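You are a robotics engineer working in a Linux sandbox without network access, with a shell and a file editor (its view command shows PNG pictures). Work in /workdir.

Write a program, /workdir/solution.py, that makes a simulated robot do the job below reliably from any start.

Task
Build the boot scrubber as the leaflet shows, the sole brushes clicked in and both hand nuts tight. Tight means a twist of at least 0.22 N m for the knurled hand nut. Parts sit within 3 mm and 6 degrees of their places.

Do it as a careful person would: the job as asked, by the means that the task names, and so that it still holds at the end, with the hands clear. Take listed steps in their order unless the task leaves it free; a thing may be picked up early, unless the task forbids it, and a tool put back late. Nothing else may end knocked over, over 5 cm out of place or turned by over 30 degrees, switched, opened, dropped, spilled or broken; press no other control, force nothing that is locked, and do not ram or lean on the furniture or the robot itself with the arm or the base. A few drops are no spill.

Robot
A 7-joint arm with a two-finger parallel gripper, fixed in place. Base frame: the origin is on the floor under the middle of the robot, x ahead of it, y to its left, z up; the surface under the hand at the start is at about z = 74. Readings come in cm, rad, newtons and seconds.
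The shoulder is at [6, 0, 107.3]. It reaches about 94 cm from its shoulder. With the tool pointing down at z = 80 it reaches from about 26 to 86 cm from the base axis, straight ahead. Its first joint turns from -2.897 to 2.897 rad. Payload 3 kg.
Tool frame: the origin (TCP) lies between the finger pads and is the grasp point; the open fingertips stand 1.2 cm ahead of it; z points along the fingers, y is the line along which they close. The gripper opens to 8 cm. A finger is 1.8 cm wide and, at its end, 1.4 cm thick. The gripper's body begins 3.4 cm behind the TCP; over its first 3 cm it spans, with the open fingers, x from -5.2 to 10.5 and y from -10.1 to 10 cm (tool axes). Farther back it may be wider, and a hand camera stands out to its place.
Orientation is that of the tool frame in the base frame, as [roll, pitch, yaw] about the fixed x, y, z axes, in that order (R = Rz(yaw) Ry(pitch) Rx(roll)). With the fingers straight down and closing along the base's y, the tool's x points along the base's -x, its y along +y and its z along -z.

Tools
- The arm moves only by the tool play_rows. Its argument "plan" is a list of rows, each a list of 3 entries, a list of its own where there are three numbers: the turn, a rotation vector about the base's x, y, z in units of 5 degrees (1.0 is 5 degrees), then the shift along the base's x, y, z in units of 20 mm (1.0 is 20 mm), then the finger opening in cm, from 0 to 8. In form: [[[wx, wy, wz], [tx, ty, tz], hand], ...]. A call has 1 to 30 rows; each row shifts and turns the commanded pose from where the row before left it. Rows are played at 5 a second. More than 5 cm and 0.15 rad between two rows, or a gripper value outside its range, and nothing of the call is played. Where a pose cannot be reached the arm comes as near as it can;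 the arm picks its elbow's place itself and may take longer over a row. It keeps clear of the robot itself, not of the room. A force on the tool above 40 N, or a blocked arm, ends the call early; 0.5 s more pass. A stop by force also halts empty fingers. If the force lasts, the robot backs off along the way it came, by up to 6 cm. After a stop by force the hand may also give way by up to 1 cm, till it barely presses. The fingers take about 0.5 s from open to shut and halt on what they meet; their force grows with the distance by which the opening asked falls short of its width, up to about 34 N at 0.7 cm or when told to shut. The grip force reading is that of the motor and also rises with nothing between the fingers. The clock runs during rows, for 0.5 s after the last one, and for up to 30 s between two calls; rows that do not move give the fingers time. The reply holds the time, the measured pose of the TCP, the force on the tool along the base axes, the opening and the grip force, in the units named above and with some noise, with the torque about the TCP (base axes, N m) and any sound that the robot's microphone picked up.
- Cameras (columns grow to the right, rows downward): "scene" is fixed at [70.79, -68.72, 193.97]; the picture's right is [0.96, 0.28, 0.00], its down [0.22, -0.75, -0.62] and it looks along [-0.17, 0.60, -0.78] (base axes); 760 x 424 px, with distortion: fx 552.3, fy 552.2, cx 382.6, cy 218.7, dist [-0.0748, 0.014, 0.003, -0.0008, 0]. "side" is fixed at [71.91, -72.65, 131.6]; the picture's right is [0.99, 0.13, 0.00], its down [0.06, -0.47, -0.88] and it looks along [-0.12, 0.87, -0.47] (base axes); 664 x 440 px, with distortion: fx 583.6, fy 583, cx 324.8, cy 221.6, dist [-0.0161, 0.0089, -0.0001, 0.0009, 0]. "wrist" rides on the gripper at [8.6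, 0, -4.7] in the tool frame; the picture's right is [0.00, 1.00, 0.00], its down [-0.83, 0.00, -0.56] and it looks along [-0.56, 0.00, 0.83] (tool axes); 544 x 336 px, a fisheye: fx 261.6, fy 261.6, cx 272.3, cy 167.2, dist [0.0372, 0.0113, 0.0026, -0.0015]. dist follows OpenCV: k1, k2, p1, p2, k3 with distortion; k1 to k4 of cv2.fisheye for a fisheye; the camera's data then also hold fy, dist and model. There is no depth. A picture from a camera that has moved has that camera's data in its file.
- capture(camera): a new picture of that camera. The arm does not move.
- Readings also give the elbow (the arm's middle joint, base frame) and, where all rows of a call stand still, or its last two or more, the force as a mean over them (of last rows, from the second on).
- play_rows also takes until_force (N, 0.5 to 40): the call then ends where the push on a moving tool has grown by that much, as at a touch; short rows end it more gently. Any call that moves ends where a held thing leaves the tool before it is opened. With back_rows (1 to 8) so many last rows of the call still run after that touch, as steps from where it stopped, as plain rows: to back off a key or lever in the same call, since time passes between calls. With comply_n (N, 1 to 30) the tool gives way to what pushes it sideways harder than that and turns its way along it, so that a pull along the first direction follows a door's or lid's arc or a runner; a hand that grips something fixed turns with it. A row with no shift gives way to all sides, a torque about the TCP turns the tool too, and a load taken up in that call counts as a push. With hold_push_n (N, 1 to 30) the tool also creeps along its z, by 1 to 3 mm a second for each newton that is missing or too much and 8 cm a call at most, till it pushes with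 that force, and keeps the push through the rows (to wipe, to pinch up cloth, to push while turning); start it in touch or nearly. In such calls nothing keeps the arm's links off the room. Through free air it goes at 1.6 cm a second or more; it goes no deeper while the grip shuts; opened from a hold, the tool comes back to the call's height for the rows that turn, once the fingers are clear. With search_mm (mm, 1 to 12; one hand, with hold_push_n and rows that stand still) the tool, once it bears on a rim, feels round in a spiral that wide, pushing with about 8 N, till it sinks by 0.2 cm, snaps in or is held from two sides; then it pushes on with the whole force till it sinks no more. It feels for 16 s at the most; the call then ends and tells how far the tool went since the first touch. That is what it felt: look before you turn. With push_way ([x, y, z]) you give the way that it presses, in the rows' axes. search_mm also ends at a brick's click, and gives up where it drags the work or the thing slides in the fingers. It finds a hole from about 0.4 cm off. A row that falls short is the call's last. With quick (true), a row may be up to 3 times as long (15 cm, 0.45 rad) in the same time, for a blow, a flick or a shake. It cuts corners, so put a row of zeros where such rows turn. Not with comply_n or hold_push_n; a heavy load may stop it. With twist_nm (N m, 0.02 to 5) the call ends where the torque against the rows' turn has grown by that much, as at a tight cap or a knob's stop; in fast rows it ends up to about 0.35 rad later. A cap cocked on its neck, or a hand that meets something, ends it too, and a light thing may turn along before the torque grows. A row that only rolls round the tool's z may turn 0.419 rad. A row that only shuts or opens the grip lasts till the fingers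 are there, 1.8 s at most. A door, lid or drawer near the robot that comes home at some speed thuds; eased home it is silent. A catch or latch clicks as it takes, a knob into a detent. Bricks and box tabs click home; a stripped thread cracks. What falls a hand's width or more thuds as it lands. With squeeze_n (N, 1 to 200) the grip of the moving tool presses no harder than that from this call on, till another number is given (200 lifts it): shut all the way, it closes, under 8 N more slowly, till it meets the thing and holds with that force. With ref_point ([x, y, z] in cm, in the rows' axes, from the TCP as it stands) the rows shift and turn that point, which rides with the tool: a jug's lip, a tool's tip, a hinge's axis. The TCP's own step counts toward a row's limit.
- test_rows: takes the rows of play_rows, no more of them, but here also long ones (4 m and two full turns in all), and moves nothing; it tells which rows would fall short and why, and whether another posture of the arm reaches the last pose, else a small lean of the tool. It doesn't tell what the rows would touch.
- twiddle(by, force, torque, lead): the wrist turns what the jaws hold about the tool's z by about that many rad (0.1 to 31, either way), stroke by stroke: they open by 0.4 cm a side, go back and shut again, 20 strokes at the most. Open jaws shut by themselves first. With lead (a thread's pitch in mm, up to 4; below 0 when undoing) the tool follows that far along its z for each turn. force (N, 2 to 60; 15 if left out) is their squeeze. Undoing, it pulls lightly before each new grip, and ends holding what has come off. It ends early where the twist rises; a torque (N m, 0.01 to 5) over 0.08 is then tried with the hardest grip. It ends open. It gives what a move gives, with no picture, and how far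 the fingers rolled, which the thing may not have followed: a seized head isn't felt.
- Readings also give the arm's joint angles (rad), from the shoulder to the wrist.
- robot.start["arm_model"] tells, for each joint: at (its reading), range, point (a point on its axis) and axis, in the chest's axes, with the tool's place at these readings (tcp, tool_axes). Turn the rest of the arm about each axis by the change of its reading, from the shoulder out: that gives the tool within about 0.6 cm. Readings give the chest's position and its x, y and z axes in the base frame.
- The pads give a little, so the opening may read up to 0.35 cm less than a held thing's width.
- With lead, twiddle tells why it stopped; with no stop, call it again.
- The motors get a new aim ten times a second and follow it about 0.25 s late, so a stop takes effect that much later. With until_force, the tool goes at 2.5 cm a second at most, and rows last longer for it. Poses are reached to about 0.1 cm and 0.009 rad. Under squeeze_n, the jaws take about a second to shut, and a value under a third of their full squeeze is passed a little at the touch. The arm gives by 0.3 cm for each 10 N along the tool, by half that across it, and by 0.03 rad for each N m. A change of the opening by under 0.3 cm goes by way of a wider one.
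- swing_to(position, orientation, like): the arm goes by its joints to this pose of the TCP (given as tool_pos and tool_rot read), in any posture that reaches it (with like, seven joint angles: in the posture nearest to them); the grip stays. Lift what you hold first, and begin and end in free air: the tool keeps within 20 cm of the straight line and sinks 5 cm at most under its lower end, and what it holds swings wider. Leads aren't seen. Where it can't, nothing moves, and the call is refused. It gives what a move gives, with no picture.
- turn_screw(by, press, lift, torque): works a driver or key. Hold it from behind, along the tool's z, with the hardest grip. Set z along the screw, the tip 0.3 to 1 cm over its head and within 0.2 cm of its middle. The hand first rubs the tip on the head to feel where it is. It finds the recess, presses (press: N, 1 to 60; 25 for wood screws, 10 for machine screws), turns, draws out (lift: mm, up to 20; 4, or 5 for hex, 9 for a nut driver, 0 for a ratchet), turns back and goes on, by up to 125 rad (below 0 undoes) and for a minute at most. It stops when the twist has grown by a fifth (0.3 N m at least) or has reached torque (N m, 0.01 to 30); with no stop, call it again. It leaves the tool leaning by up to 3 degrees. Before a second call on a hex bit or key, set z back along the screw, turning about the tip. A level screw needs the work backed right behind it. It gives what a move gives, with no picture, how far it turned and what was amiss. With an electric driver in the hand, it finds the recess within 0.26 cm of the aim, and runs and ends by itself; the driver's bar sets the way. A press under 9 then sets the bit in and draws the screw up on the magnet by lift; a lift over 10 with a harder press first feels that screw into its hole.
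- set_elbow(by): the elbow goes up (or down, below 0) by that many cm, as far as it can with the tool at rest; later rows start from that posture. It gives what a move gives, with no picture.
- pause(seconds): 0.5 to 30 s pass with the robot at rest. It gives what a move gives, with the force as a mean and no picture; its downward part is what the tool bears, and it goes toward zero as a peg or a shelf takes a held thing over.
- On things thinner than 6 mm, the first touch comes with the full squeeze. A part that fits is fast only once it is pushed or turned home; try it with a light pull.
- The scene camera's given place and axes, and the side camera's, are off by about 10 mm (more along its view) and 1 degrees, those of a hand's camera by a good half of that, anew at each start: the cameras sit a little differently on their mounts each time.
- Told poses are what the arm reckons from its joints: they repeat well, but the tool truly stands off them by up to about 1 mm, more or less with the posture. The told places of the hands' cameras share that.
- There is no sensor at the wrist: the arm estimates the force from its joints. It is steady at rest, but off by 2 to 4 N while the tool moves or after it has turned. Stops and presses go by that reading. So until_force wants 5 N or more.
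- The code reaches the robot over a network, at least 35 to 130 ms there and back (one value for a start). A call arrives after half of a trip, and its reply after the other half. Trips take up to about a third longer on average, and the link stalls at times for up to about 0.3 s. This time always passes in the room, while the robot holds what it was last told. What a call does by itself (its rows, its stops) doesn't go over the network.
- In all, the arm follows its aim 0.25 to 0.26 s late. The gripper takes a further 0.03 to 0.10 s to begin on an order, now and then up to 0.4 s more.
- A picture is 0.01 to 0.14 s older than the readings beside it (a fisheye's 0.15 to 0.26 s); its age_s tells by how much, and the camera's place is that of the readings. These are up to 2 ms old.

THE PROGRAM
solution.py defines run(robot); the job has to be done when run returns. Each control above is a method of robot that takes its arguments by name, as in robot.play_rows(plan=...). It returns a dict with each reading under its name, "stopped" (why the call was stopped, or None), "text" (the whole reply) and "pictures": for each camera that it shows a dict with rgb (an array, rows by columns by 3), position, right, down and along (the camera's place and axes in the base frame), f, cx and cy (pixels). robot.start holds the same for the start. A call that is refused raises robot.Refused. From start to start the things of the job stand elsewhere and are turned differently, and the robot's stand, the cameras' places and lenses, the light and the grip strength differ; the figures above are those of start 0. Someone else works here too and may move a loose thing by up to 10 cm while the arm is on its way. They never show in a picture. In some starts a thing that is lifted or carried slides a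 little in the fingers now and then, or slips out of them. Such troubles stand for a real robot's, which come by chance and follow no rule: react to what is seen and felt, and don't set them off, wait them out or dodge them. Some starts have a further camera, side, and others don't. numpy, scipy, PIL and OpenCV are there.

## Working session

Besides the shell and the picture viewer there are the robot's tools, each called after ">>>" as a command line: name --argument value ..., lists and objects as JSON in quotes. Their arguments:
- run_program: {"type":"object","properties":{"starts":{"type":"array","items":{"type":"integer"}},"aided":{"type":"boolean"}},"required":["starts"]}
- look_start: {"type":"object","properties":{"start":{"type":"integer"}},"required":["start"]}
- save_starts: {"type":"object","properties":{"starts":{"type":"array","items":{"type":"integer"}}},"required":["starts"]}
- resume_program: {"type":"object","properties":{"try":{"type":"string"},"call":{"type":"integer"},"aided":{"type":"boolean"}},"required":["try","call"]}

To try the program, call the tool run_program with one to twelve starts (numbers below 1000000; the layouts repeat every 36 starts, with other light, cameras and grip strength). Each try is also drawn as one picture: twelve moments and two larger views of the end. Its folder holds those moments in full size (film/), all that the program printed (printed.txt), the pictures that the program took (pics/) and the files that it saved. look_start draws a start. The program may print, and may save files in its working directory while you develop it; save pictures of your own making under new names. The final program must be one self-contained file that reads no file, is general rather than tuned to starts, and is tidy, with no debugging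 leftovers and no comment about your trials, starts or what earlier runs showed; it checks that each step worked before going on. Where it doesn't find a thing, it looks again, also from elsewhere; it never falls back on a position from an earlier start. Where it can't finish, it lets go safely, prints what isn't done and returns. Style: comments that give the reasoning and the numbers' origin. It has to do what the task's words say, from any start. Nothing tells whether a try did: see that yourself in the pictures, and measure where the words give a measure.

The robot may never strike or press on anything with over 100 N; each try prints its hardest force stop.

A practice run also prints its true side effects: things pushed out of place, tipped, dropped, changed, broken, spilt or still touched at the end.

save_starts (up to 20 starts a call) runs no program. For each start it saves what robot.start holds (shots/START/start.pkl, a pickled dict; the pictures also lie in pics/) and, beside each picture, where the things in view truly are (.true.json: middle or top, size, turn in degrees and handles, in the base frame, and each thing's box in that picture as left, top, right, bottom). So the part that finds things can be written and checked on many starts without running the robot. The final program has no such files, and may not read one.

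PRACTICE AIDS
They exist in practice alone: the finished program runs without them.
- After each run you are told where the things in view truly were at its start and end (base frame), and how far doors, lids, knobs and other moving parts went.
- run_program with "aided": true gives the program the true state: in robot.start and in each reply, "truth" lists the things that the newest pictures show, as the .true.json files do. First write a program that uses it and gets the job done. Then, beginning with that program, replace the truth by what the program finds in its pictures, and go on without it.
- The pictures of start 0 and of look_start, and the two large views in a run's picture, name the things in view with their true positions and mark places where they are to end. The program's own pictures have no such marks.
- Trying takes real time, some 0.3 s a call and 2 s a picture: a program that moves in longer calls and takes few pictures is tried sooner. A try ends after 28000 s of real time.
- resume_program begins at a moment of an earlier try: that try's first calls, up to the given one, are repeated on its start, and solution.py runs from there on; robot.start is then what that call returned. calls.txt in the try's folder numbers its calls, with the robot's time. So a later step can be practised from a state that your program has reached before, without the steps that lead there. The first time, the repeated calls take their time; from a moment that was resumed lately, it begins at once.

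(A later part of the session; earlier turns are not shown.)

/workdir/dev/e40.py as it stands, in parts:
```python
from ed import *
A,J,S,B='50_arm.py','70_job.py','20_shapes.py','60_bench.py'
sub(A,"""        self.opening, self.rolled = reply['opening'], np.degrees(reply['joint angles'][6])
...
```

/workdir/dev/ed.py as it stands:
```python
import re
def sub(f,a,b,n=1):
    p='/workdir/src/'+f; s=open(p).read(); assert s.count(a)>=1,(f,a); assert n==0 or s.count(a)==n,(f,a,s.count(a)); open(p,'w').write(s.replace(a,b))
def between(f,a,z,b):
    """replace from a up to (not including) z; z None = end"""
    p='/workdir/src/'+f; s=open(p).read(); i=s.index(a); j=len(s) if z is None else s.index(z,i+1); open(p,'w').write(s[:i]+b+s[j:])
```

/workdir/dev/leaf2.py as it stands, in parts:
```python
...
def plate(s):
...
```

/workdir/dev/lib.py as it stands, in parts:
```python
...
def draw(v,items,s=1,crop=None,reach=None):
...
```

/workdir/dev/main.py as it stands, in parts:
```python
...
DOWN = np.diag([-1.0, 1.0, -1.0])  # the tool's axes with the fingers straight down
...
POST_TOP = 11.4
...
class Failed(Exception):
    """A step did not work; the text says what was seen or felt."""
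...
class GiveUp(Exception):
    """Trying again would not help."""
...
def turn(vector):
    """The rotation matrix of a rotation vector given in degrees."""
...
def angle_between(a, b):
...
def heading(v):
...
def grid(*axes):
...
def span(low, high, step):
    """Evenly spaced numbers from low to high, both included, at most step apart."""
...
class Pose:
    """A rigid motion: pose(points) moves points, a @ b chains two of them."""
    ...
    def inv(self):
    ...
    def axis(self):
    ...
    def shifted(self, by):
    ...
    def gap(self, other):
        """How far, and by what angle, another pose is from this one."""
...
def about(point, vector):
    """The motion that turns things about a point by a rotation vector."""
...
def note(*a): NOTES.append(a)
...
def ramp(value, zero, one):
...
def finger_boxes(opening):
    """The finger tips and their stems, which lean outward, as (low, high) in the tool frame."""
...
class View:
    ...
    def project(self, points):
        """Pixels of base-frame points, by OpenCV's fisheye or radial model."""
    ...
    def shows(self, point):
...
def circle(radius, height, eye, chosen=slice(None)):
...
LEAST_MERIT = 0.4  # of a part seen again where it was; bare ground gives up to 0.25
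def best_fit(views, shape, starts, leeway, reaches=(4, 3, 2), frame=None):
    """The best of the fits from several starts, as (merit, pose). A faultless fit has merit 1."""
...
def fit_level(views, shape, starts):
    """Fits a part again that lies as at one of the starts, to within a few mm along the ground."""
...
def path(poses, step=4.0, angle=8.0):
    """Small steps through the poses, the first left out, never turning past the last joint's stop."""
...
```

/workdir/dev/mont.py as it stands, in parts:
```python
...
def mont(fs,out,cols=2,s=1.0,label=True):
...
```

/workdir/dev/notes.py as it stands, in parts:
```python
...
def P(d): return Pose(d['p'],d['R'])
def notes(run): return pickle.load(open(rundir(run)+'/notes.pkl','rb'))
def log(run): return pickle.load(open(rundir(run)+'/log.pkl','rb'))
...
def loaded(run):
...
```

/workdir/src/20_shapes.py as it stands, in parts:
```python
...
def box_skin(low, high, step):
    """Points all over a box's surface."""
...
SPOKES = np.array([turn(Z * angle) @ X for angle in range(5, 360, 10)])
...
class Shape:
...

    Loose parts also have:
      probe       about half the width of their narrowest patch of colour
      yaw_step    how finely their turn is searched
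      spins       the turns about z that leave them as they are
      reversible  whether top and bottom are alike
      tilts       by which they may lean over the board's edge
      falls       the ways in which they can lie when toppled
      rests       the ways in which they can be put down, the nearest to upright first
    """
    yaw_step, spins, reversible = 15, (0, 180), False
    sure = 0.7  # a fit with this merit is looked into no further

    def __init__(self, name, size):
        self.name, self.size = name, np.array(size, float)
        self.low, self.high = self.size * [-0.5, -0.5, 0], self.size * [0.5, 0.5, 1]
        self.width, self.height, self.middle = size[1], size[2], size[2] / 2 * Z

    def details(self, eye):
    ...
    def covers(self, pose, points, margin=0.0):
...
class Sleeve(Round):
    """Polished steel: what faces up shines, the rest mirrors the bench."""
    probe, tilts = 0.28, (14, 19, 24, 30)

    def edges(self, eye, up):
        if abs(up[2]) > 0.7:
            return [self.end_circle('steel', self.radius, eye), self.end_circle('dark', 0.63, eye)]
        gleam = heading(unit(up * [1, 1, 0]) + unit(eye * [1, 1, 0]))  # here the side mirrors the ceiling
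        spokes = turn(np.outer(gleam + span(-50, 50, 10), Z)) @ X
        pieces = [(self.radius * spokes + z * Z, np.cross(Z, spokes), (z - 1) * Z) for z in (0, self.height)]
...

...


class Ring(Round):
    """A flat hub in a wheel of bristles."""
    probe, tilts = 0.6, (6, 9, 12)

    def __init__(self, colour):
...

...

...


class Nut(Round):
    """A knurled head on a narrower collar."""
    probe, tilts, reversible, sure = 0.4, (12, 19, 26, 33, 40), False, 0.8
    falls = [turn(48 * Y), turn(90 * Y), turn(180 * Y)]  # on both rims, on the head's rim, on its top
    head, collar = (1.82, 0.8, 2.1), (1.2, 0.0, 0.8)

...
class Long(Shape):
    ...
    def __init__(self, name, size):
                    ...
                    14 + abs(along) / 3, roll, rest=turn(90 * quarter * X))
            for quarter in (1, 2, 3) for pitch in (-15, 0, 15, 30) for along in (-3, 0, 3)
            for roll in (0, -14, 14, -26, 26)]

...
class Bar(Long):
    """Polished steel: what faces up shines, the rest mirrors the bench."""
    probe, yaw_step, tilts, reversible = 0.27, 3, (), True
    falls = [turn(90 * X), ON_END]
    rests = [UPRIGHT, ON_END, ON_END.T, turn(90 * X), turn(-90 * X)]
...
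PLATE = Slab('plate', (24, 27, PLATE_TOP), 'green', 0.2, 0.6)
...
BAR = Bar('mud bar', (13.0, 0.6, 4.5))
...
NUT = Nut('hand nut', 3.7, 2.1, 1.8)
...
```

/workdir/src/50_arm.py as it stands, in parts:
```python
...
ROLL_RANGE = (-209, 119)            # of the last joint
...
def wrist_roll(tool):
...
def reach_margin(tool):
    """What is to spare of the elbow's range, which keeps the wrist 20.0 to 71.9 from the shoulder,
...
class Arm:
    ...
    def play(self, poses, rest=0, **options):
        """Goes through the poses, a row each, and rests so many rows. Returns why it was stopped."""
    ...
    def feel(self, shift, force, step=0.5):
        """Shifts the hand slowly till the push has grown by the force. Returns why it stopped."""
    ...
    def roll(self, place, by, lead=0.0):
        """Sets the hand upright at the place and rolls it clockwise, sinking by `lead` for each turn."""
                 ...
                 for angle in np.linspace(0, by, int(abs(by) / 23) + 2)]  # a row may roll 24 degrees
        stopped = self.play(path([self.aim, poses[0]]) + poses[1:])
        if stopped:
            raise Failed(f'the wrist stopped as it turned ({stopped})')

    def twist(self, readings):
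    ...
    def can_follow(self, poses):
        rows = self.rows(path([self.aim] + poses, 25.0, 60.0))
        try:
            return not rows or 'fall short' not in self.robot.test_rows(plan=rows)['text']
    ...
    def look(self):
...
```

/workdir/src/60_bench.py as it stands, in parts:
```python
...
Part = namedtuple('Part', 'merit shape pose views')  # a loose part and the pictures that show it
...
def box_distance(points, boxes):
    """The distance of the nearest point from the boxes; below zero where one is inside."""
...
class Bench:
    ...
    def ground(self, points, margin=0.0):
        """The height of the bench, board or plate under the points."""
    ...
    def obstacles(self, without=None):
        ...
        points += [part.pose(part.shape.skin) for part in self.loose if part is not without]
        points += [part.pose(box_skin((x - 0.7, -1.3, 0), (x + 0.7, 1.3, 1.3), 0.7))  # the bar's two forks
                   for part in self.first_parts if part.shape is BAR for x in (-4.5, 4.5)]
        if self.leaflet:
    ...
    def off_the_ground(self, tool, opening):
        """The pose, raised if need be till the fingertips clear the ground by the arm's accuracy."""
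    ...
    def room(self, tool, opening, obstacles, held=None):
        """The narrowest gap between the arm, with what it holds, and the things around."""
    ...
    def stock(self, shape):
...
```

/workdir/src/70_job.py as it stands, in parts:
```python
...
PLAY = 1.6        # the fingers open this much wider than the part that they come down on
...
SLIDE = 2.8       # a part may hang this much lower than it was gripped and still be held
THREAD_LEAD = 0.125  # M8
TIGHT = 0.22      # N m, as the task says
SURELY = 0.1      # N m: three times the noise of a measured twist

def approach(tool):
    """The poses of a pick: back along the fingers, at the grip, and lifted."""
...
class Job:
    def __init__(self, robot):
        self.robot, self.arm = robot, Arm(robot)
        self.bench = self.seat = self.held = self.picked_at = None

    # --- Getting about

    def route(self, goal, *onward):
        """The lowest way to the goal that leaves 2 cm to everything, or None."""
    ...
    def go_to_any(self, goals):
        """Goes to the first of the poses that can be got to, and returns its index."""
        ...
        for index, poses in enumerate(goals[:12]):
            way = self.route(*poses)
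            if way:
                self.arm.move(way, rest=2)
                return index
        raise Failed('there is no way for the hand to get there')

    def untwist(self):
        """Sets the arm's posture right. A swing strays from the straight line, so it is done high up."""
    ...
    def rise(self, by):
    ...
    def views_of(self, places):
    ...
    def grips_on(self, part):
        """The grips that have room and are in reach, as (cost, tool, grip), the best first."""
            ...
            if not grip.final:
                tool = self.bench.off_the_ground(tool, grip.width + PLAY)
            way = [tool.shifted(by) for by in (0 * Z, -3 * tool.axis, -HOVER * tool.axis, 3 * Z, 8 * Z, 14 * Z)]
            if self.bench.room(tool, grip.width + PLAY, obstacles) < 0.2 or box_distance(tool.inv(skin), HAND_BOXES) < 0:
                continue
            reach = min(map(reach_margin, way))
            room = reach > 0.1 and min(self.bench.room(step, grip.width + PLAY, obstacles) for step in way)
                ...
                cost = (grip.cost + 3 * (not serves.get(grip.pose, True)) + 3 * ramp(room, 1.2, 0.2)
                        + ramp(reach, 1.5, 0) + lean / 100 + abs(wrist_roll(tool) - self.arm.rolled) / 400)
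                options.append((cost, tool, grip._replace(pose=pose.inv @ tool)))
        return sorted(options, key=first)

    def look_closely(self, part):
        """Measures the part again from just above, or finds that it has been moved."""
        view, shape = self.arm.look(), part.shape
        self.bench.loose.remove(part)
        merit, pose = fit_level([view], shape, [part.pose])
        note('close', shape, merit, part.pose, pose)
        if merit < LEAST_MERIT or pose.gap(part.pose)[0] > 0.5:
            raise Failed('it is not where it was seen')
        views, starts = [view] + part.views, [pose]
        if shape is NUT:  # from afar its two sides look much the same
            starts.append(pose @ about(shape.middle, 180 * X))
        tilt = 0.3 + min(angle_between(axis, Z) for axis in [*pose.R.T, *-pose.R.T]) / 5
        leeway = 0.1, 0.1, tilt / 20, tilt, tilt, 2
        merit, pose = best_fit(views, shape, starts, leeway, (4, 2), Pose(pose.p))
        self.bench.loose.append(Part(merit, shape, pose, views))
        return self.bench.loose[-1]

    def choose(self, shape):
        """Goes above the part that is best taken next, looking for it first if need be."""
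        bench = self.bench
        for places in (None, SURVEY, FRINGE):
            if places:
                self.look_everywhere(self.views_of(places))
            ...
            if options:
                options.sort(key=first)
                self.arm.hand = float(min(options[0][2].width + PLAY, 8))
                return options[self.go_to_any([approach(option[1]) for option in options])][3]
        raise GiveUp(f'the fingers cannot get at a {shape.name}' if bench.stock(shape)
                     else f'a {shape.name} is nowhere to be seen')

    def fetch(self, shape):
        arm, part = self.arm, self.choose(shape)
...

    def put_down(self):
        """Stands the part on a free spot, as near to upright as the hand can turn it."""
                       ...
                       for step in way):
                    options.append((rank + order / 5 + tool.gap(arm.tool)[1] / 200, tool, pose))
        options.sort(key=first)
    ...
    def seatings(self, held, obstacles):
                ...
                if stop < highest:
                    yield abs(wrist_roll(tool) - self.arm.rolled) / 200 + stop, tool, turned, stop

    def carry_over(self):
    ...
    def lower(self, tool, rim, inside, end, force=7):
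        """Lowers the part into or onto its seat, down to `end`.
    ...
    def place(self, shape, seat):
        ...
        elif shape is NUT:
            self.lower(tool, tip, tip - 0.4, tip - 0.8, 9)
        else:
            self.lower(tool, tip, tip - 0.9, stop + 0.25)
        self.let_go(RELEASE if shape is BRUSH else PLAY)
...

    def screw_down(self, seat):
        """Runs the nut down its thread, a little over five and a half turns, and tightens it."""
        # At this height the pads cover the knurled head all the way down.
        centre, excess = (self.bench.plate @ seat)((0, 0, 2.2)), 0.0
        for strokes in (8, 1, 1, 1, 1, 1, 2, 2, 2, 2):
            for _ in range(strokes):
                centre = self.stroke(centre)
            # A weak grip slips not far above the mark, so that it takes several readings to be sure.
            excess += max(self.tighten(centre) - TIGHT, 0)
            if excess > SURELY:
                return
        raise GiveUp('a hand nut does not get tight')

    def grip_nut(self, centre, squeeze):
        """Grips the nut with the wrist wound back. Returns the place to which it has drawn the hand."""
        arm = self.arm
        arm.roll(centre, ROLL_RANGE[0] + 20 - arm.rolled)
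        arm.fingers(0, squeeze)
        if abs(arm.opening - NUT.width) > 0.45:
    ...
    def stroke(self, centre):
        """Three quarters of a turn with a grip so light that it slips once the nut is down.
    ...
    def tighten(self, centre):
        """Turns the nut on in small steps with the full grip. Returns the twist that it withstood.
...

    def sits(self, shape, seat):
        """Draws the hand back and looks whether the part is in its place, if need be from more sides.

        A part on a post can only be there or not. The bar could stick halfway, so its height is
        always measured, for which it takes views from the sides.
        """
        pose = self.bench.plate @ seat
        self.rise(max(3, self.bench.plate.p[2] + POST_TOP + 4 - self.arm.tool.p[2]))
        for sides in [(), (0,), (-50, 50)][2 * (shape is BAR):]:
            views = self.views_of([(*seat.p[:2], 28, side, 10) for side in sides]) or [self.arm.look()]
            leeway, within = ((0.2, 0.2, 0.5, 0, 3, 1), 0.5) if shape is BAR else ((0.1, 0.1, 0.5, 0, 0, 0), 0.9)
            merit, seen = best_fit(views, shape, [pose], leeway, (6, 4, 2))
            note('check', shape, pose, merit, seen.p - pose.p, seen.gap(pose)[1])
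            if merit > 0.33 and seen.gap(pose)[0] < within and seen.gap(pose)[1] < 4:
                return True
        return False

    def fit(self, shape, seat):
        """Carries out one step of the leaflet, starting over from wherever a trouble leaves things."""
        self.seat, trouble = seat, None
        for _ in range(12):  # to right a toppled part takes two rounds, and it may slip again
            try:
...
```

>>> run_program --starts '[25,11,15]' --aided true

```text
start 25: the program ran to its end; ended at 629 s after 456 calls; force stops 0; side effects: none; picture: runs/019_start25/film.png
truly, at the start (base frame, cm): spacer sleeve middle [80.8, 8.9, 75.6], turned 125.0 degrees; bristle ring middle [52.1, 59.3, 75.2], turned -130.0 degrees; bristle ring middle [21.4, 35.5, 75.8], turned -134.0 degrees; bristle ring middle [22.2, 57.2, 75.2], turned 58.0 degrees; spacer sleeve middle [93.6, 6.9, 75.0], turned 148.0 degrees; bristle ring middle [37.0, 44.9, 75.8], turned 148.0 degrees; bristle ring middle [39.4, 61.2, 75.7], turned 50.0 degrees; bristle ring middle [16.1, 49.5, 75.2], turned -44.0 degrees; mud bar middle [64.3, -3.5, 76.8], turned -45.0 degrees; sole brush middle [88.7, 13.6, 76.3], turned -25.0 degrees; sole brush middle [54.4, 2.3, 76.5], turned -128.0 degrees; sole brush middle [84.8, 2.9, 76.5], turned -134.0 degrees; sole brush middle [73.0, 2.0, 76.5], turned 96.0 degrees; knurled hand nut middle [69.7, 36.9, 75.0], turned -39.0 degrees; knurled hand nut middle [65.8, 7.8, 75.6], turned -144.0 degrees; boot scrubber plate middle [54.1, 24.4, 80.3], turned -45.0 degrees
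truly, at the end (base frame, cm): spacer sleeve middle [80.8, 8.9, 75.6], turned 125.0 degrees; bristle ring middle [52.1, 59.3, 75.2], turned -130.0 degrees; bristle ring middle [21.4, 35.5, 75.8], turned -134.0 degrees; bristle ring middle [22.2, 57.2, 75.2], turned 58.0 degrees; spacer sleeve middle [93.6, 6.9, 75.0], turned 148.0 degrees; bristle ring middle [37.0, 44.9, 75.8], turned 148.0 degrees; bristle ring middle [39.4, 61.2, 75.7], turned 50.0 degrees; bristle ring middle [16.1, 49.5, 75.2], turned -44.0 degrees; mud bar middle [32.6, 25.5, 74.9], turned -92.0 degrees; sole brush middle [88.7, 13.6, 76.3], turned -25.0 degrees; sole brush middle [54.4, 2.3, 76.5], turned -128.0 degrees; sole brush middle [84.8, 2.9, 76.5], turned -134.0 degrees; sole brush middle [73.0, 2.0, 76.5], turned 96.0 degrees; knurled hand nut middle [69.7, 36.9, 75.0], turned -39.0 degrees; knurled hand nut middle [65.8, 7.8, 75.6], turned -144.0 degrees; boot scrubber plate middle [54.1, 24.4, 80.3], turned -45.0 degrees
A 81.1 74.9; real 406 cpu 40

start 11: the program ran to its end; ended at 349 s after 246 calls; force stops 0; side effects: none; picture: runs/019_start11/film.png
truly, at the start (base frame, cm): spacer sleeve middle [38.1, -42.0, 75.6], turned 178.0 degrees; bristle ring middle [27.8, 10.8, 75.5], turned 16.0 degrees; bristle ring middle [55.2, 8.8, 75.8], turned -102.0 degrees; bristle ring middle [44.6, 10.1, 75.8], turned -159.0 degrees; spacer sleeve middle [58.3, -41.7, 75.6], turned 179.0 degrees; bristle ring middle [31.6, 32.1, 75.2], turned 2.0 degrees; bristle ring middle [57.2, 22.2, 75.8], turned 57.0 degrees; bristle ring middle [27.9, 19.8, 75.5], turned 94.0 degrees; mud bar middle [33.0, -38.0, 76.8], turned -90.0 degrees; sole brush middle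 [60.8, -52.5, 75.9], turned 0.0 degrees; sole brush middle [47.3, -37.5, 76.5], turned 169.0 degrees; sole brush middle [67.5, -33.8, 75.9], turned 72.0 degrees; sole brush middle [48.0, -46.3, 76.5], turned 170.0 degrees; knurled hand nut middle [63.1, -8.6, 75.0], turned 17.0 degrees; knurled hand nut middle [49.7, -28.3, 75.6], turned -59.0 degrees; boot scrubber plate middle [45.5, -11.0, 80.3], turned -90.0 degrees
truly, at the end (base frame, cm): spacer sleeve middle [38.1, -42.0, 75.6], turned 178.0 degrees; bristle ring middle [27.8, 10.8, 75.5], turned 16.0 degrees; bristle ring middle [55.2, 8.8, 75.8], turned -102.0 degrees; bristle ring middle [44.6, 10.1, 75.8], turned -159.0 degrees; spacer sleeve middle [58.3, -41.7, 75.6], turned 179.0 degrees; bristle ring middle [31.6, 32.1, 75.2], turned 2.0 degrees; bristle ring middle [57.2, 22.2, 75.8], turned 57.0 degrees; bristle ring middle [27.9, 19.8, 75.5], turned 94.0 degrees; mud bar middle [40.2, 30.2, 74.7], turned -90.0 degrees; sole brush middle [60.8, -52.5, 75.9], turned 0.0 degrees; sole brush middle [47.3, -37.5, 76.5], turned 169.0 degrees; sole brush middle [67.5, -33.8, 75.9], turned 72.0 degrees; sole brush middle [48.0, -46.3, 76.5], turned 170.0 degrees; knurled hand nut middle [63.1, -8.6, 75.0], turned 17.0 degrees; knurled hand nut middle [49.7, -28.3, 75.6], turned -59.0 degrees; boot scrubber plate middle [45.5, -11.0, 80.3], turned -90.0 degrees
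A 81.1 74.8; B 81.1 80.8; C 81.0 81.0; D 81.0 81.0; E 81.1 81.0; A 81.0 81.0; B 81.1 81.1; C 81.1 81.1; D 81.2 81.1; E 81.2 81.1; A 81.1 81.1; B 81.1 81.1; C 81.1 81.1; D 81.2 81.1; E 81.2 81.1; A 81.1 81.0; B 81.1 81.0; C 81.0 81.0; D 81.1 81.0; E 81.1 81.0; real 342 cpu 33

start 15: the program ran to its end; ended at 309 s after 206 calls; force stops 1, the hardest at 40 N; side effects: none; picture: runs/019_start15/film.png
truly, at the start (base frame, cm): spacer sleeve middle [42.4, -31.7, 75.0], turned -145.0 degrees; bristle ring middle [51.6, 43.9, 75.8], turned -120.0 degrees; bristle ring middle [64.5, 30.5, 75.8], turned 79.0 degrees; bristle ring middle [36.7, 41.9, 75.8], turned 149.0 degrees; spacer sleeve middle [68.1, 12.0, 75.0], turned 162.0 degrees; bristle ring middle [52.1, 33.4, 75.8], turned 8.0 degrees; bristle ring middle [43.6, 55.1, 75.2], turned -87.0 degrees; bristle ring middle [32.7, 27.2, 75.5], turned -46.0 degrees; mud bar middle [38.0, -18.0, 76.8], turned -90.0 degrees; sole brush middle [79.3, -22.2, 75.9], turned -49.0 degrees; sole brush middle [62.0, -29.5, 76.5], turned -87.0 degrees; sole brush middle [51.2, -32.6, 75.9], turned 173.0 degrees; sole brush middle [63.0, -12.5, 76.5], turned 77.0 degrees; knurled hand nut middle [52.3, -16.8, 75.6], turned -114.0 degrees; knurled hand nut middle [30.6, 13.3, 75.0], turned 36.0 degrees; boot scrubber plate middle [50.5, 9.0, 80.3], turned -90.0 degrees
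truly, at the end (base frame, cm): spacer sleeve middle [42.4, -31.7, 75.0], turned -145.0 degrees; bristle ring middle [51.6, 43.9, 75.8], turned -120.0 degrees; bristle ring middle [64.5, 30.5, 75.8], turned 79.0 degrees; bristle ring middle [36.7, 41.9, 75.8], turned 149.0 degrees; spacer sleeve middle [68.1, 12.0, 75.0], turned 162.0 degrees; bristle ring middle [52.1, 33.4, 75.8], turned 8.0 degrees; bristle ring middle [43.6, 55.1, 75.2], turned -87.0 degrees; bristle ring middle [32.7, 27.2, 75.5], turned -46.0 degrees; mud bar middle [47.5, -24.1, 74.9], turned 60.0 degrees; sole brush middle [79.3, -22.2, 75.9], turned -49.0 degrees; sole brush middle [62.0, -29.5, 76.5], turned -87.0 degrees; sole brush middle [51.2, -32.6, 75.9], turned 173.0 degrees; sole brush middle [63.0, -12.5, 76.5], turned 77.0 degrees; knurled hand nut middle [52.3, -16.8, 75.6], turned -113.0 degrees; knurled hand nut middle [30.6, 13.3, 75.0], turned 36.0 degrees; boot scrubber plate middle [50.5, 9.0, 80.3], turned -90.0 degrees
A 74.9 74.9; B 74.9 74.9; C 74.9 74.9; D 75.0 74.9; E 75.0 74.9; A 74.9 74.9; B 74.9 74.9; C 74.9 74.9; D 75.0 74.9; E 75.0 74.9; A 74.9 74.9; B 74.9 74.9; C 74.9 74.9; D 75.0 74.9; E 75.0 74.9; A 74.9 74.9; B 74.9 74.9; C 74.9 74.9; D 74.9 74.9; E 74.9 74.9; real 247 cpu 18
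```

```bash
cd /workdir/dev && export OMP_NUM_THREADS=1 && python notes.py 019_start25 close,grip,down,again,stock 40 150 | grep ' bar' | cut -c1-120 | head -16; python calls.py 019_start25 84 90 mud | cut -c1-150; echo; python notes.py 019_start15 grip,down 40 150 | cut -c1-120 | head; python calls.py 019_start15 56 68 mud | cut -c1-150;  python w4.py 019_start11 019_start25 | cut -c1-420 | head -3
```

```text
45 close ud bar 0.96 [-0.01 -0.1 -0.02][-0.1 0.2 -0.2]
45 grip ud bar 0.0 tilt 0 lean 0 [64.4 -3.5 78.1]
62 stock mud bar 0.94[32. 33.]t90 0.86[32. 33.]t92 0.51[54. 28.]t84 0.46[54. 30.]t1
65 close ud bar 0.89 [ 0.05 -0.09 -0.04][-0. -0.1 0.4]
65 grip ud bar 16.6 tilt 90 lean 20 [34.3 32.8 76.2]
72 down ud bar tilt 90 lean 70 [32.9 34.3 81.1]
89 again mud bar 0.00 [2.360041202446954, 26.95422966495307]
89 stock mud bar 0.94[30. 26.]t90 0.85[30. 26.]t92 0.85[30. 26.]t92 0.50[57. 32.]t96
92 close ud bar 0.93 [ 0.11 -0.06 -0.04][-0. 0.1 0.2]
92 grip ud bar 16.6 tilt 90 lean 20 [32.7 24. 77. ]
105 again mud bar 0.96 [0.04041752531790132, 0.20331251594890007]
108 close ud bar 0.93 [ 0.06 -0.01 -0.02][-0. -0. 0.5]
108 grip ud bar 16.6 tilt 91 lean 20 [32.7 24. 77. ]
121 again mud bar 0.96 [0.00825205009144728, 0.268489258521843]
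124 close ud bar 0.94 [ 0.07 -0.04 -0.02][-0. -0. 0.2]
124 grip ud bar 16.6 tilt 91 lean 20 [32.7 24. 77. ]
84 play 12 h8.0 >[33.6 33.7 94.4] o7.99 F[ 1 0 -2] 
85 capt 0 camer=wrist
87 play 12 h8.0 >[34.2 29.4 94.1] o7.99 F[0 0 0] | [32.6, 25.5, 74.9] y-92.0 t90
88 capt 0 camer=wrist
90 play 9 h6.1 >[32.6 21.9 82.6] o6.09 F[ 1 0 -2] | [32.6, 25.5, 74.9] y-92.0 t90

56 grip ud bar 18.8 tilt 88 lean 2 [ 45.7 -19.8 76. ]
63 down ud bar tilt 90 lean 0 [ 47.4 -23.9 76.2]
56 play 2 h6.1 >[ 45.8 -19.7 80. ] o6.1 F[-9 6 14] | [45.7, -19.8, 74.9] y91.0 t90
57 play 8 until=8 h6.1 >[ 45.7 -19.8 76. ] o6.1 F[-1 0 0] | [45.7, -19.8, 74.9] y91.0 t90
58 play 2 squee=200 h0.0 >[ 45.7 -19.8 76. ] o4.44 F[0 0 0] | [45.7, -19.8, 74.9] y91.0 t90
59 play 5 h0.0 >[ 45.7 -19.8 81. ] o4.44 F[ 0 0 -1] | [45.7, -19.9, 79.9] y91.0 t90
60 play 8 h0.0 >[ 45.8 -19.9 91. ] o4.44 F[ 0 0 -1] | [45.7, -19.9, 89.8] y91.0 t90
62 play 8 h0.0 >[ 47.4 -23.8 79.2] o4.44 F[ 1 -1 -4] | [47.4, -23.9, 78.1] y60.0 t89
63 play 12 until=5 h0.0 >[ 47.4 -23.9 76. ] o4.44 F[-1 -1 2] 12: the force on the tool changed b | [47.3, -24.0, 74.9] y60.0 t89
64 play 2 squee=200 h0.0 >[ 47.4 -23.9 76. ] o4.44 F[-1 -1 1] | [47.3, -23.9, 74.9] y60.0 t89
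65 play 5 h0.0 >[ 47.4 -23.9 78.1] o4.44 F[0 0 0] | [47.4, -24.0, 77.0] y60.0 t89
66 play 9 until=5 h0.0 >[ 47.4 -23.9 76. ] o4.44 F[0 0 1] 9: the force on the tool changed by | [47.3, -24.0, 74.9] y60.0 t90
67 play 2 squee=200 h4.8 >[ 47.5 -23.9 76. ] o4.82 F[0 0 0] | [47.3, -24.0, 74.9] y60.0 t90
68 play 2 squee=200 h6.1 >[ 47.5 -23.9 76. ] o6.12 F[0 0 0] | [47.3, -24.0, 74.9] y60.0 t90
11 74 [-2.   1.6  2.3] o6.1[0.3 2.4]z74.9 o4.4[0.2 2.5]z74.9 o4.4[0.2 2.5]z79.9 o4.4[0.2 2.4]z89.5 o4.4[0.1 2.5]z84.1 o4.4[0.2 2.5]z81.1 o4.4[0.2 2.5]z81.1 o4.4[0.2 2.5]z83.1 o4.4[0.2 2.5]z81.1 o4.8[-1.4 11.8]z75.0 o6.1[-1.3 12. ]z74.8 o7.4[-1.3 12. ]z74.8 o7.4[-1.1 16.2]z74.8 o8.0[-3.5 18.9]z74.8
11 101 [0.1 1.1 2.3] o6.1[0.2 0.8]z74.8 o4.4[0.2 0.8]z74.8 o4.4[0.2 0.8]z79.8 o4.4[0.2 0.8]z90.1 o4.4[0.2 0.8]z84.1 o4.4[0.2 0.8]z81.1 o4.4[0.2 0.8]z81.1 o4.4[0.2 0.8]z83.1 o4.4[0.2 0.8]z81.1 o4.5[0.2 0.8]z81.1 o4.5[0.2 0.8]z81.1 o4.8[-0.8 -1.1]z80.8 o6.1[-0.8 -1. ]z80.8 o2.6[-0.9 -1.1]z80.8 o2.2[-1.1 -1.3]z82.7 o2.2[-1.1 -1.4]z81.0 o2.2[-1.1 -1.4]z81.0 o2.2[-1.1 -1.4]z81.0 o4.8[-1.1 -1.4]z81.0 o6.1[-1.1 -1.4]z81.0 o
25 65 [0.  1.5 2.2] o6.1[0.4 1.1]z74.9 o4.4[0.4 1.1]z74.9 o4.4[0.4 1.1]z79.9 o4.4[0.4 1.2]z89.7 o4.4[0.3 1.2]z84.0 o4.4[0.3 1.2]z81.1 o4.4[0.3 1.2]z81.1 o4.4[0.3 1.2]z83.1 o4.4[0.3 1.2]z81.1 o4.8[0.8 4. ]z80.6 o6.1[-2.9 10.5]z74.9 o7.4[-2.9 10.5]z74.9 o7.4[-3.1 14.5]z74.9 o8.0[-7.7 18.1]z74.9
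```

```bash
cd /workdir/dev && export OMP_NUM_THREADS=1 && python calls.py 019_start15 36 56 mud | cut -c1-150 | grep -v capt;  python - <<'E'
from notes import *
L=log('019_start15')
for i,(n,k,d) in enumerate(L):
    if 'limit' in (d.get('stopped') or ''): print(i,n,{a:b for a,b in k.items() if a!='plan'},d['tool_pos'],d['stopped'])
for i in (54,56,57): print(L[i][2]['joint angles'],L[i][2]['elbow'],L[i][2]['contact_force'],L[i][2]['wrist_torque'])
E
```

```text
36 play 2 h2.2 >[ 38. -17.9 82.3] o2.18 F[ 5 -2 -6] | [38.0, -18.0, 76.8] y-90.0 t0
37 play 8 until=8 h2.2 >[ 38.1 -17.9 78.2] o2.18 F[-2 0 -1] | [38.0, -18.0, 76.8] y-90.0 t0
38 play 2 squee=200 h0.0 >[ 38.1 -17.9 78.3] o0.58 F[-2 0 0] | [38.0, -18.0, 76.8] y-90.0 t1
39 play 5 h0.0 >[ 38.1 -17.9 83.2] o0.58 F[-1 -1 -1] | [38.0, -18.0, 81.8] y-90.0 t0
41 play 29 h0.0 >[ 43.5 -20. 82.8] o0.58 F[-9 5 12] | [42.9, -19.9, 81.5] y90.0 t25
42 play 2 squee=200 h8.0 >[ 43.5 -20. 82.7] o7.99 F[-10 6 13] | [45.7, -19.8, 74.9] y91.0 t90
43 play 7 h8.0 >[ 43.6 -20. 91. ] o7.99 F[-10 6 12] | [45.7, -19.8, 74.9] y91.0 t90
45 play 29 h8.0 >[ 43.3 -16.2 94.1] o7.99 F[-1 1 1] | [45.7, -19.8, 74.9] y91.0 t90
48 play 12 h8.0 >[ 44.5 -20.5 94.5] o7.99 F[-2 1 5] | [45.7, -19.8, 74.9] y91.0 t90
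51 play 12 h8.0 >[ 40.4 -22. 94.1] o7.99 F[-6 4 10] | [45.7, -19.8, 74.9] y91.0 t90
54 play 12 h6.1 >[ 45.7 -19.8 81.9] o6.1 F[-10 4 14] | [45.7, -19.8, 74.9] y91.0 t90
56 play 2 h6.1 >[ 45.8 -19.7 80. ] o6.1 F[-9 6 14] | [45.7, -19.8, 74.9] y91.0 t90
163 play_rows {'squeeze_n': 200} [47.44, -23.94, 76.45] stopped in row 1: the force on the tool passed its limit at 40 N (the readings are from after the stop); the commanded pose is now the measured one
[-0.257, 0.232, -0.185, 2.574, 0.099, 0.349, -2.11] [20.31, -5.32, 136.19] [-9.5, 4.3, 13.6] [0.15, -1.76, 0.43]
[-0.283, 0.295, -0.152, 2.55, 0.143, 0.328, -2.145] [22.01, -5.9, 135.21] [-8.6, 5.5, 13.8] [0.1, -1.77, 0.46]
[-0.297, 0.421, -0.122, 2.519, 0.225, 0.236, -2.208] [25.2, -6.88, 132.79] [-0.8, -0.2, 0.0] [-0.05, 0.18, 0.04]
```

```bash
cd /workdir/dev && export OMP_NUM_THREADS=1 && python - <<'E'
from notes import *
for run in sorted(glob.glob('/workdir/runs/01[689]*')):
    run=os.path.basename(run); L=log(run)
    F=np.array([np.linalg.norm(L[i-1][2]['contact_force']) for i,(n,k,d) in enumerate(L) if n=='capture' and 'contact_force' in L[i-1][2]])
    print(run[:3]+run[9:],len(F),np.median(F).round(1),(F>8).sum(),F.max().round(),end=' | ')
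L=log('019_start15')
for i,(n,k,d) in enumerate(L[:64]):
    if n=='play_rows' and np.linalg.norm(d['contact_force'])>6: print(i,d['joint angles'],d['contact_force'],d['wrist_torque'])
E
```

```text
0161 163 2.2 0 5.0 | 01612 49 2.8 1 9.0 | 01615 140 3.9 38 16.0 | 0163 97 2.5 0 5.0 | 01645 92 3.1 0 8.0 | 01647 63 2.3 0 5.0 | 01661 48 2.8 0 5.0 | 0169 88 2.5 0 6.0 | 0181 82 2.4 0 5.0 | 01810 120 2.4 0 7.0 | 01811 109 2.4 0 6.0 | 01812 82 2.8 2 12.0 | 01815 91 4.4 23 19.0 | 01825 107 2.9 2 11.0 | 01833 69 2.5 0 4.0 | 01847 122 1.9 0 6.0 | 01859 58 2.6 0 5.0 | 01861 125 2.1 0 6.0 | 01911 26 2.4 0 6.0 | 01915 18 4.9 6 17.0 | 01925 113 2.8 0 8.0 | 7 [0.346, -0.244, -0.129, 2.665, -0.614, 0.508, -1.895] [-3.8, 4.3, 9.0] [0.2, -0.6, 0.46]
10 [0.253, -0.182, -0.113, 2.529, -0.253, 0.864, -1.08] [-2.5, 3.9, 6.0] [0.02, -0.45, 0.38]
25 [0.194, -0.152, 0.08, 2.512, 0.264, 0.78, 1.478] [4.3, -2.0, -6.3] [-0.09, 0.56, 0.01]
34 [0.049, -0.005, -0.56, 2.838, -0.024, 0.3, 1.08] [3.5, -2.3, -6.9] [-0.02, 0.65, -0.18]
36 [0.049, 0.086, -0.518, 2.817, 0.147, 0.257, 0.967] [4.8, -2.4, -6.5] [-0.13, 0.85, -0.07]
41 [-0.169, 0.307, -0.255, 2.356, -0.131, 0.894, -1.902] [-9.2, 5.2, 12.3] [0.12, -2.03, 0.68]
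42 [-0.169, 0.307, -0.253, 2.356, -0.131, 0.892, -1.902] [-9.8, 5.5, 13.1] [0.1, -2.13, 0.69]
43 [-0.162, 0.117, -0.262, 2.344, -0.168, 1.093, -1.899] [-10.1, 5.9, 12.1] [-0.03, -2.15, 0.65]
51 [-0.237, -0.171, -0.293, 2.618, -0.286, 0.784, -0.873] [-6.3, 4.0, 9.9] [0.25, -1.35, 0.38]
54 [-0.257, 0.232, -0.185, 2.574, 0.099, 0.349, -2.11] [-9.5, 4.3, 13.6] [0.15, -1.76, 0.43]
56 [-0.283, 0.295, -0.152, 2.55, 0.143, 0.328, -2.145] [-8.6, 5.5, 13.8] [0.1, -1.77, 0.46]
```

```bash
cd /workdir/dev && export OMP_NUM_THREADS=1 && python - <<'E'
from notes import *
ims=[]
for run in ('019_start15','019_start11'):
    V,B=loaded(run); bar=[P(n[3]) for i,n in notes(run) if n[0]=='grip'][0]
    pose=bar@Pose((-4.5,0,0)); c=pose((0,0,.6))
    vs=sorted([v for v in V if v.i>42 and v.shows(c)],key=lambda v:np.linalg.norm(v.pose.p-c))[:3]
    for v in vs:
        h=3*262/np.linalg.norm(c-v.pose.p); im=draw(v,[],crop=(c,h,330))
        o=v.project(c)-h; s=330/2/h
        for u in (v.project(pose(grid((-.7,.7),(-1.3,-.3,.3,1.3),(1.3,))))-o)*s: cv2.circle(im,tuple(u.round().astype(int).tolist()),2,(0,255,0),-1)
        ims.append(im)
mont(ims,'a',3)
E
```

```text
(no output)
```

View /workdir/view/a.png

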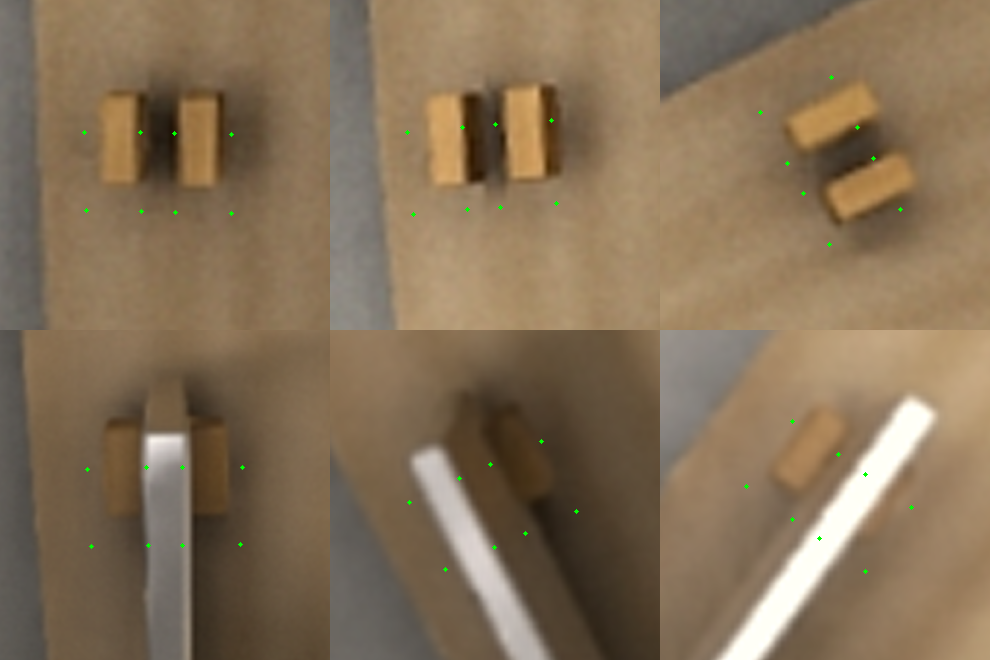

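```bash
cd /workdir/dev && export OMP_NUM_THREADS=1 && cat > e41.py <<'E'
from ed import *
A,J,S,B='50_arm.py','70_job.py','20_shapes.py','60_bench.py'
# nut
sub(A,"""sinking by `lead` for each turn.\"\"\"""","""sinking by `lead` for each turn.

        Returns why it was stopped.
        \"\"\"""")
sub(A,"""        stopped = self.play(path([self.aim, poses[0]]) + poses[1:])
        if stopped:
            raise Failed(f'the wrist stopped as it turned ({stopped})')
""","""        return self.play(path([self.aim, poses[0]]) + poses[1:])
""")
between(J,"    def screw_down","    def grip_nut",'''    def screw_down(self, seat):
        """Runs the nut down its thread and tightens it."""
        # At this height the pads cover the knurled head all the way down.
        centre, excess = (self.bench.plate @ seat)((0, 0, 2.2)), 0.0
        for _ in range(14):
            while self.strokes_due:
                centre = self.stroke(centre)
                self.strokes_due -= 1
            twist = self.tighten(centre)
            # A weak grip slips not far above the mark, so that it takes several readings to be sure.
            excess += max(twist - TIGHT, 0)
            if excess > SURELY:
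                return
            self.strokes_due = int(twist < LOOSE)
        raise GiveUp('a hand nut does not get tight')

''')
sub(J,"""        arm.roll(centre, ROLL_RANGE[0] + 20 - arm.rolled)
""","""        if arm.roll(centre, ROLL_RANGE[0] + 20 - arm.rolled):
            raise Failed('the open fingers met something as they turned')
""")
sub(J,"""            self.lower(tool, tip, tip - 0.4, tip - 0.8, 9)
""","""            self.lower(tool, tip, tip - 0.4, tip - 0.8, 9)
            self.strokes_due = 8  # 0.7 cm of thread are left: five and a half turns
""")
sub(J,"SURELY = 0.1 ","LOOSE = 0.13      # N m: a nut that still runs free shows less\nSURELY = 0.1 ")
sub(J,"""        self.bench = self.seat = self.held = self.picked_at = None
""","""        self.bench = self.seat = self.held = self.picked_at = None
        self.strokes_due = 0
        self.tried = []    # the tool poses that this step has made for, so as not to repeat a failure
        self.doubted = []  # the places where a close look did not bear out what was seen from afar
""")
# seat check
between(J,"    def sits","    def fit(",'''    def sits(self, shape, seat):
        """Draws the hand back and looks whether the part is in its place, if need be from more sides.

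        A part on a post can only be there or not. The bar could stick halfway, so its height is
        always measured, which takes several views.
        """
        pose = self.bench.plate @ seat
        self.rise(max(3, self.bench.plate.p[2] + POST_TOP + 4 - self.arm.tool.p[2]))
        for angles in [[], [(0, 10)], [(-50, 5), (0, 42), (50, 5)]][2 * (shape is BAR):]:
            views = self.views_of([(*seat.p[:2], 28, *pair) for pair in angles]) or [self.arm.look()]
            leeway, within = ((0.2, 0.2, 0.5, 0, 3, 1), 0.5) if shape is BAR else ((0.1, 0.1, 0.5, 0, 0, 0), 0.9)
            merit, seen = best_fit(views, shape, [pose], leeway, (6, 4, 2))
            note('check', shape, pose, merit, seen.p - pose.p, seen.gap(pose)[1])
            if merit > shape.seated and seen.gap(pose)[0] < within and seen.gap(pose)[1] < 3.5:
                return True
        return False

''')
sub(S,"      rests       the ways in which they can be put down, the nearest to upright first\n","      rests       the ways in which they can be put down, the nearest to upright first\n      seated      the merit halfway between a fit to the part in its seat and one to the empty seat\n")
sub(S,"    probe, tilts = 0.28, (14, 19, 24, 30)\n","    probe, tilts, seated = 0.28, (14, 19, 24, 30), 0.47\n")
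sub(S,"    probe, tilts = 0.6, (6, 9, 12)\n","    probe, tilts, seated = 0.6, (6, 9, 12), 0.58\n")
sub(S,"    probe, tilts, reversible, sure = 0.4, (12, 19, 26, 33, 40), False, 0.8\n","    probe, tilts, seated, sure, reversible = 0.4, (12, 19, 26, 33, 40), 0.34, 0.8, False\n")
sub(S,"    probe, yaw_step, tilts, reversible = 0.27, 3, (), True\n","    probe, yaw_step, tilts, seated, reversible = 0.27, 3, (), 0.6, True\n")
sub(S,"for pitch in (-15, 0, 15, 30) for along in (-3, 0, 3)\n            for roll","for pitch in (-15, 0, 15, 30) for along in 0.7 * span(-1, 1, 1) * self.high[0]\n            for roll")
# close look
between(J,"    def look_closely","    def choose",'''    def look_closely(self, part):
        """Measures the part again from just above, or finds that it has been moved."""
        view, shape, middle = self.arm.look(), part.shape, part.pose(part.shape.middle)
        merit, pose = fit_level([view], shape, [part.pose])
        note('close', shape, merit, part.pose, pose)
        if merit < LEAST_MERIT or pose.gap(part.pose)[0] > (0.5 if merit < shape.sure else 0.9):
            if any(np.linalg.norm(middle - place) < 0.5 for place in self.doubted):
                return part  # it has since been seen there again, from three sides
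            self.doubted.append(middle)
            self.bench.loose.remove(part)
            raise Failed('it is not where it was seen')
        views, starts = [view] + part.views, [pose]
        if shape is NUT:  # from afar its two sides look much the same
            starts.append(pose @ about(shape.middle, 180 * X))
        tilt = 0.3 + min(angle_between(axis, Z) for axis in [*pose.R.T, *-pose.R.T]) / 5
        shift = 0.1 + 0.4 * ramp(-view.pose.axis[2], 0.7, 0.4)  # a flat view tells the distance badly
        merit, pose = best_fit(views, shape, starts, (shift, shift, tilt / 20, tilt, tilt, 2), (4, 2), Pose(pose.p))
        self.bench.loose.remove(part)
        self.bench.loose.append(Part(merit, shape, pose, views))
        return self.bench.loose[-1]

''')
sub(J,"""                tool = self.bench.off_the_ground(tool, grip.width + PLAY)
""","""                tool = self.bench.off_the_ground(tool, grip.width + PLAY)
                tips = tool(grid((-0.9, 0.9), (-grip.width / 2, grip.width / 2), [1.2]))[:, 2].reshape(2, 2)
                if tips.min(0).max() > skin[:, 2].max() - 0.25:  # a finger would pass over it
                    continue
""")
sub(J,"""                        + ramp(reach, 1.5, 0) + lean / 100 + abs(wrist_roll(tool) - self.arm.rolled) / 400)
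""","""                        + ramp(reach, 1.5, 0) + lean / 100 + abs(wrist_roll(tool) - self.arm.rolled) / 400
                        + self.wear(tool))
""")
sub(J,'''    def untwist(self):''','''    def wear(self, tool):
        """A cost that grows each time that this step comes back to the same pose."""
        times = sum(np.linalg.norm(tool.p - other.p) < 1 and tool.gap(other)[1] < 8 for other in self.tried)
        return 2.0 * max(times - 1, 0)

    def untwist(self):''')
sub(J,"""            way = self.route(*poses)
            if way:
""","""            way = self.route(*poses)
            self.tried += poses[1:2]
            if way:
""")
sub(J,"/ 200 + stop, tool, turned, stop\n","/ 200 + stop + self.wear(tool), tool, turned, stop\n")
sub(J,"""        self.seat, trouble = seat, None
        for _ in range(12):  # to right a toppled part takes two rounds, and it may slip again""","""        self.seat, self.tried, self.doubted, trouble = seat, [], [], None
        for _ in range(24):  # to right a toppled part takes three rounds, and it may fall again""")
# shove
sub(J,"""                return options[self.go_to_any([approach(option[1]) for option in options])][3]
""","""                return options[self.go_to_any([approach(option[1]) for option in options])][3]
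            for part in bench.stock(shape):
                self.shove(part)
""")
sub(J,"    def fetch(self, shape):",'''    def shove(self, part):
        """Pushes a part that the fingers can't get round to where it has more room, if there is a way."""
        arm, bench, options = self.arm, self.bench, []
        obstacles, skin, middle = bench.obstacles(without=part), part.pose(part.shape.skin), part.pose(part.shape.middle)
        for way, quarter, pitch in itertools.product(SPOKES, range(4), (0, 25)):
            tool = Pose(middle, turn(Z * (heading(way) + 90 * quarter)) @ turn(Y * pitch) @ DOWN)
            while box_distance(tool.inv(skin), finger_boxes(0)) < 0.5:
                tool = tool.shifted(-0.25 * way)
            tool = bench.off_the_ground(tool, 0)
            steps = [tool.shifted(by) for by in (0 * Z, 5 * Z, 2 * way, 4 * way, SHOVE * way)]
            if all(reach_margin(step) > 0.5 and bench.room(step, 0, obstacles) > 0.2 for step in steps):
                moved = skin + SHOVE * way
                if (bench.ground(moved) - moved[:, 2]).max() < 0.3:  # no step up on its way
                    gaps = [np.linalg.norm(obstacles[:, None] - skin[::3] - by * way, axis=2).min() for by in (1, 3, SHOVE)]
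                    cost = ramp(np.array(gaps), 4, 0).sum() + PLATE.covers(bench.plate, moved, 3).mean()
                    options.append((cost + pitch / 50 + self.wear(tool), tool, way))
        if options:
            options.sort(key=first)
            arm.hand = 0.1
            index = self.go_to_any([[tool.shifted(5 * Z), tool, tool.shifted(SHOVE * way)] for _, tool, way in options])
            note('shove', part.shape, part.pose, *options[index])
            if not arm.feel(-5 * Z, 8):
                arm.feel(SHOVE * options[index][2], 8)
            raise Failed('it had to be pushed clear')

    def fetch(self, shape):''')
sub(J,"THREAD_LEAD =","SHOVE = 6.0       # a part that is hemmed in is pushed this far\nTHREAD_LEAD =")
# look ahead when putting down
sub(J,"""        options.sort(key=first)
        _, tool, pose = options[self.go_to_any([[tool.shifted(3 * Z), tool]""","""        options = self.with_next_grip(shape, sorted(options, key=first))
        _, tool, pose = options[self.go_to_any([[tool.shifted(3 * Z), tool]""")
sub(J,"    def put_down(self):",'''    def with_next_grip(self, shape, options):
        """Ranks ways to put a part down anew, adding what it would cost to take it up from there."""
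        ranked = []
        for cost, tool, pose in options[:40]:
            grips = self.grips_on(Part(0.0, shape, pose, []))
            ranked.append((cost + (grips[0][0] if grips else 30), tool, pose))
            if grips and grips[0][2].final and grips[0][0] < 4 and len(ranked) > 3:
                break
        return sorted(ranked, key=first) + options[len(ranked):]

    def put_down(self):''')
sub(J,"tool.gap(arm.tool)[1] / 200, tool, pose))","tool.gap(arm.tool)[1] / 200 + self.wear(tool), tool, pose))")
sub(A,"""        rows = self.rows(path([self.aim] + poses, 25.0, 60.0))
""","""        coarse = max(len(path([self.aim] + poses)) / (30 - len(poses)), 1)  # a call has 30 rows at most
        rows = self.rows(path([self.aim] + poses, 4.0 * coarse, 8.0 * coarse))
""")
sub(B,"""box_skin((x - 0.7, -1.3, 0), (x + 0.7, 1.3, 1.3), 0.7))""","""box_skin((x - 0.8, -1.1, 0), (x + 0.8, 1.1, 1.3), 0.8))""")
sub(B,"for x in (-4.5, 4.5)]","for x in (-5.1, 5.1)]")
E
python e41.py && cd .. && sh dev/build.sh && cd dev && timeout 550 python fake.py 1 018_start33 016_start15 2>&1 | tail -20
```

```text
start33 sole brush 91 cpu9 g6/8 down t0/0 g0/0
start33 sole brush 143 cpu27 g17/42 down t90/50 g6/70
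start33 spacer sleeve 205 cpu11 g15/40 down t27/25 g0/0
start33 red ring 269 cpu8 g11/16 down t27/57 g0/0
start33 blue ring 332 cpu5 g10/70 down t0/20 g0/0
start33 hand nut 626 cpu48 g17/20 down t97/63 g11/18 down t18/54 g0/0
start33 mud bar 668 cpu3 g6/44 down t0/46 g0/0
start15 sole brush 132 cpu4 g10/52 down t0/46 g0/0
a spacer sleeve could not be fitted {'it had to be pushed clear'}
start15 red ring 464 cpu7 g11/22 down t9/59 g0/0
start15 blue ring 528 cpu9 g11/18 down t9/63 g0/0
start15 yellow ring 616 cpu8 g11/58 down t9/23 g0/0
start15 hand nut 865 cpu40 g17/16 down t103/61 g11/18 down t18/54 g0/0
start15 mud bar 912 cpu3 g3/70 down t0/20 g0/0
```

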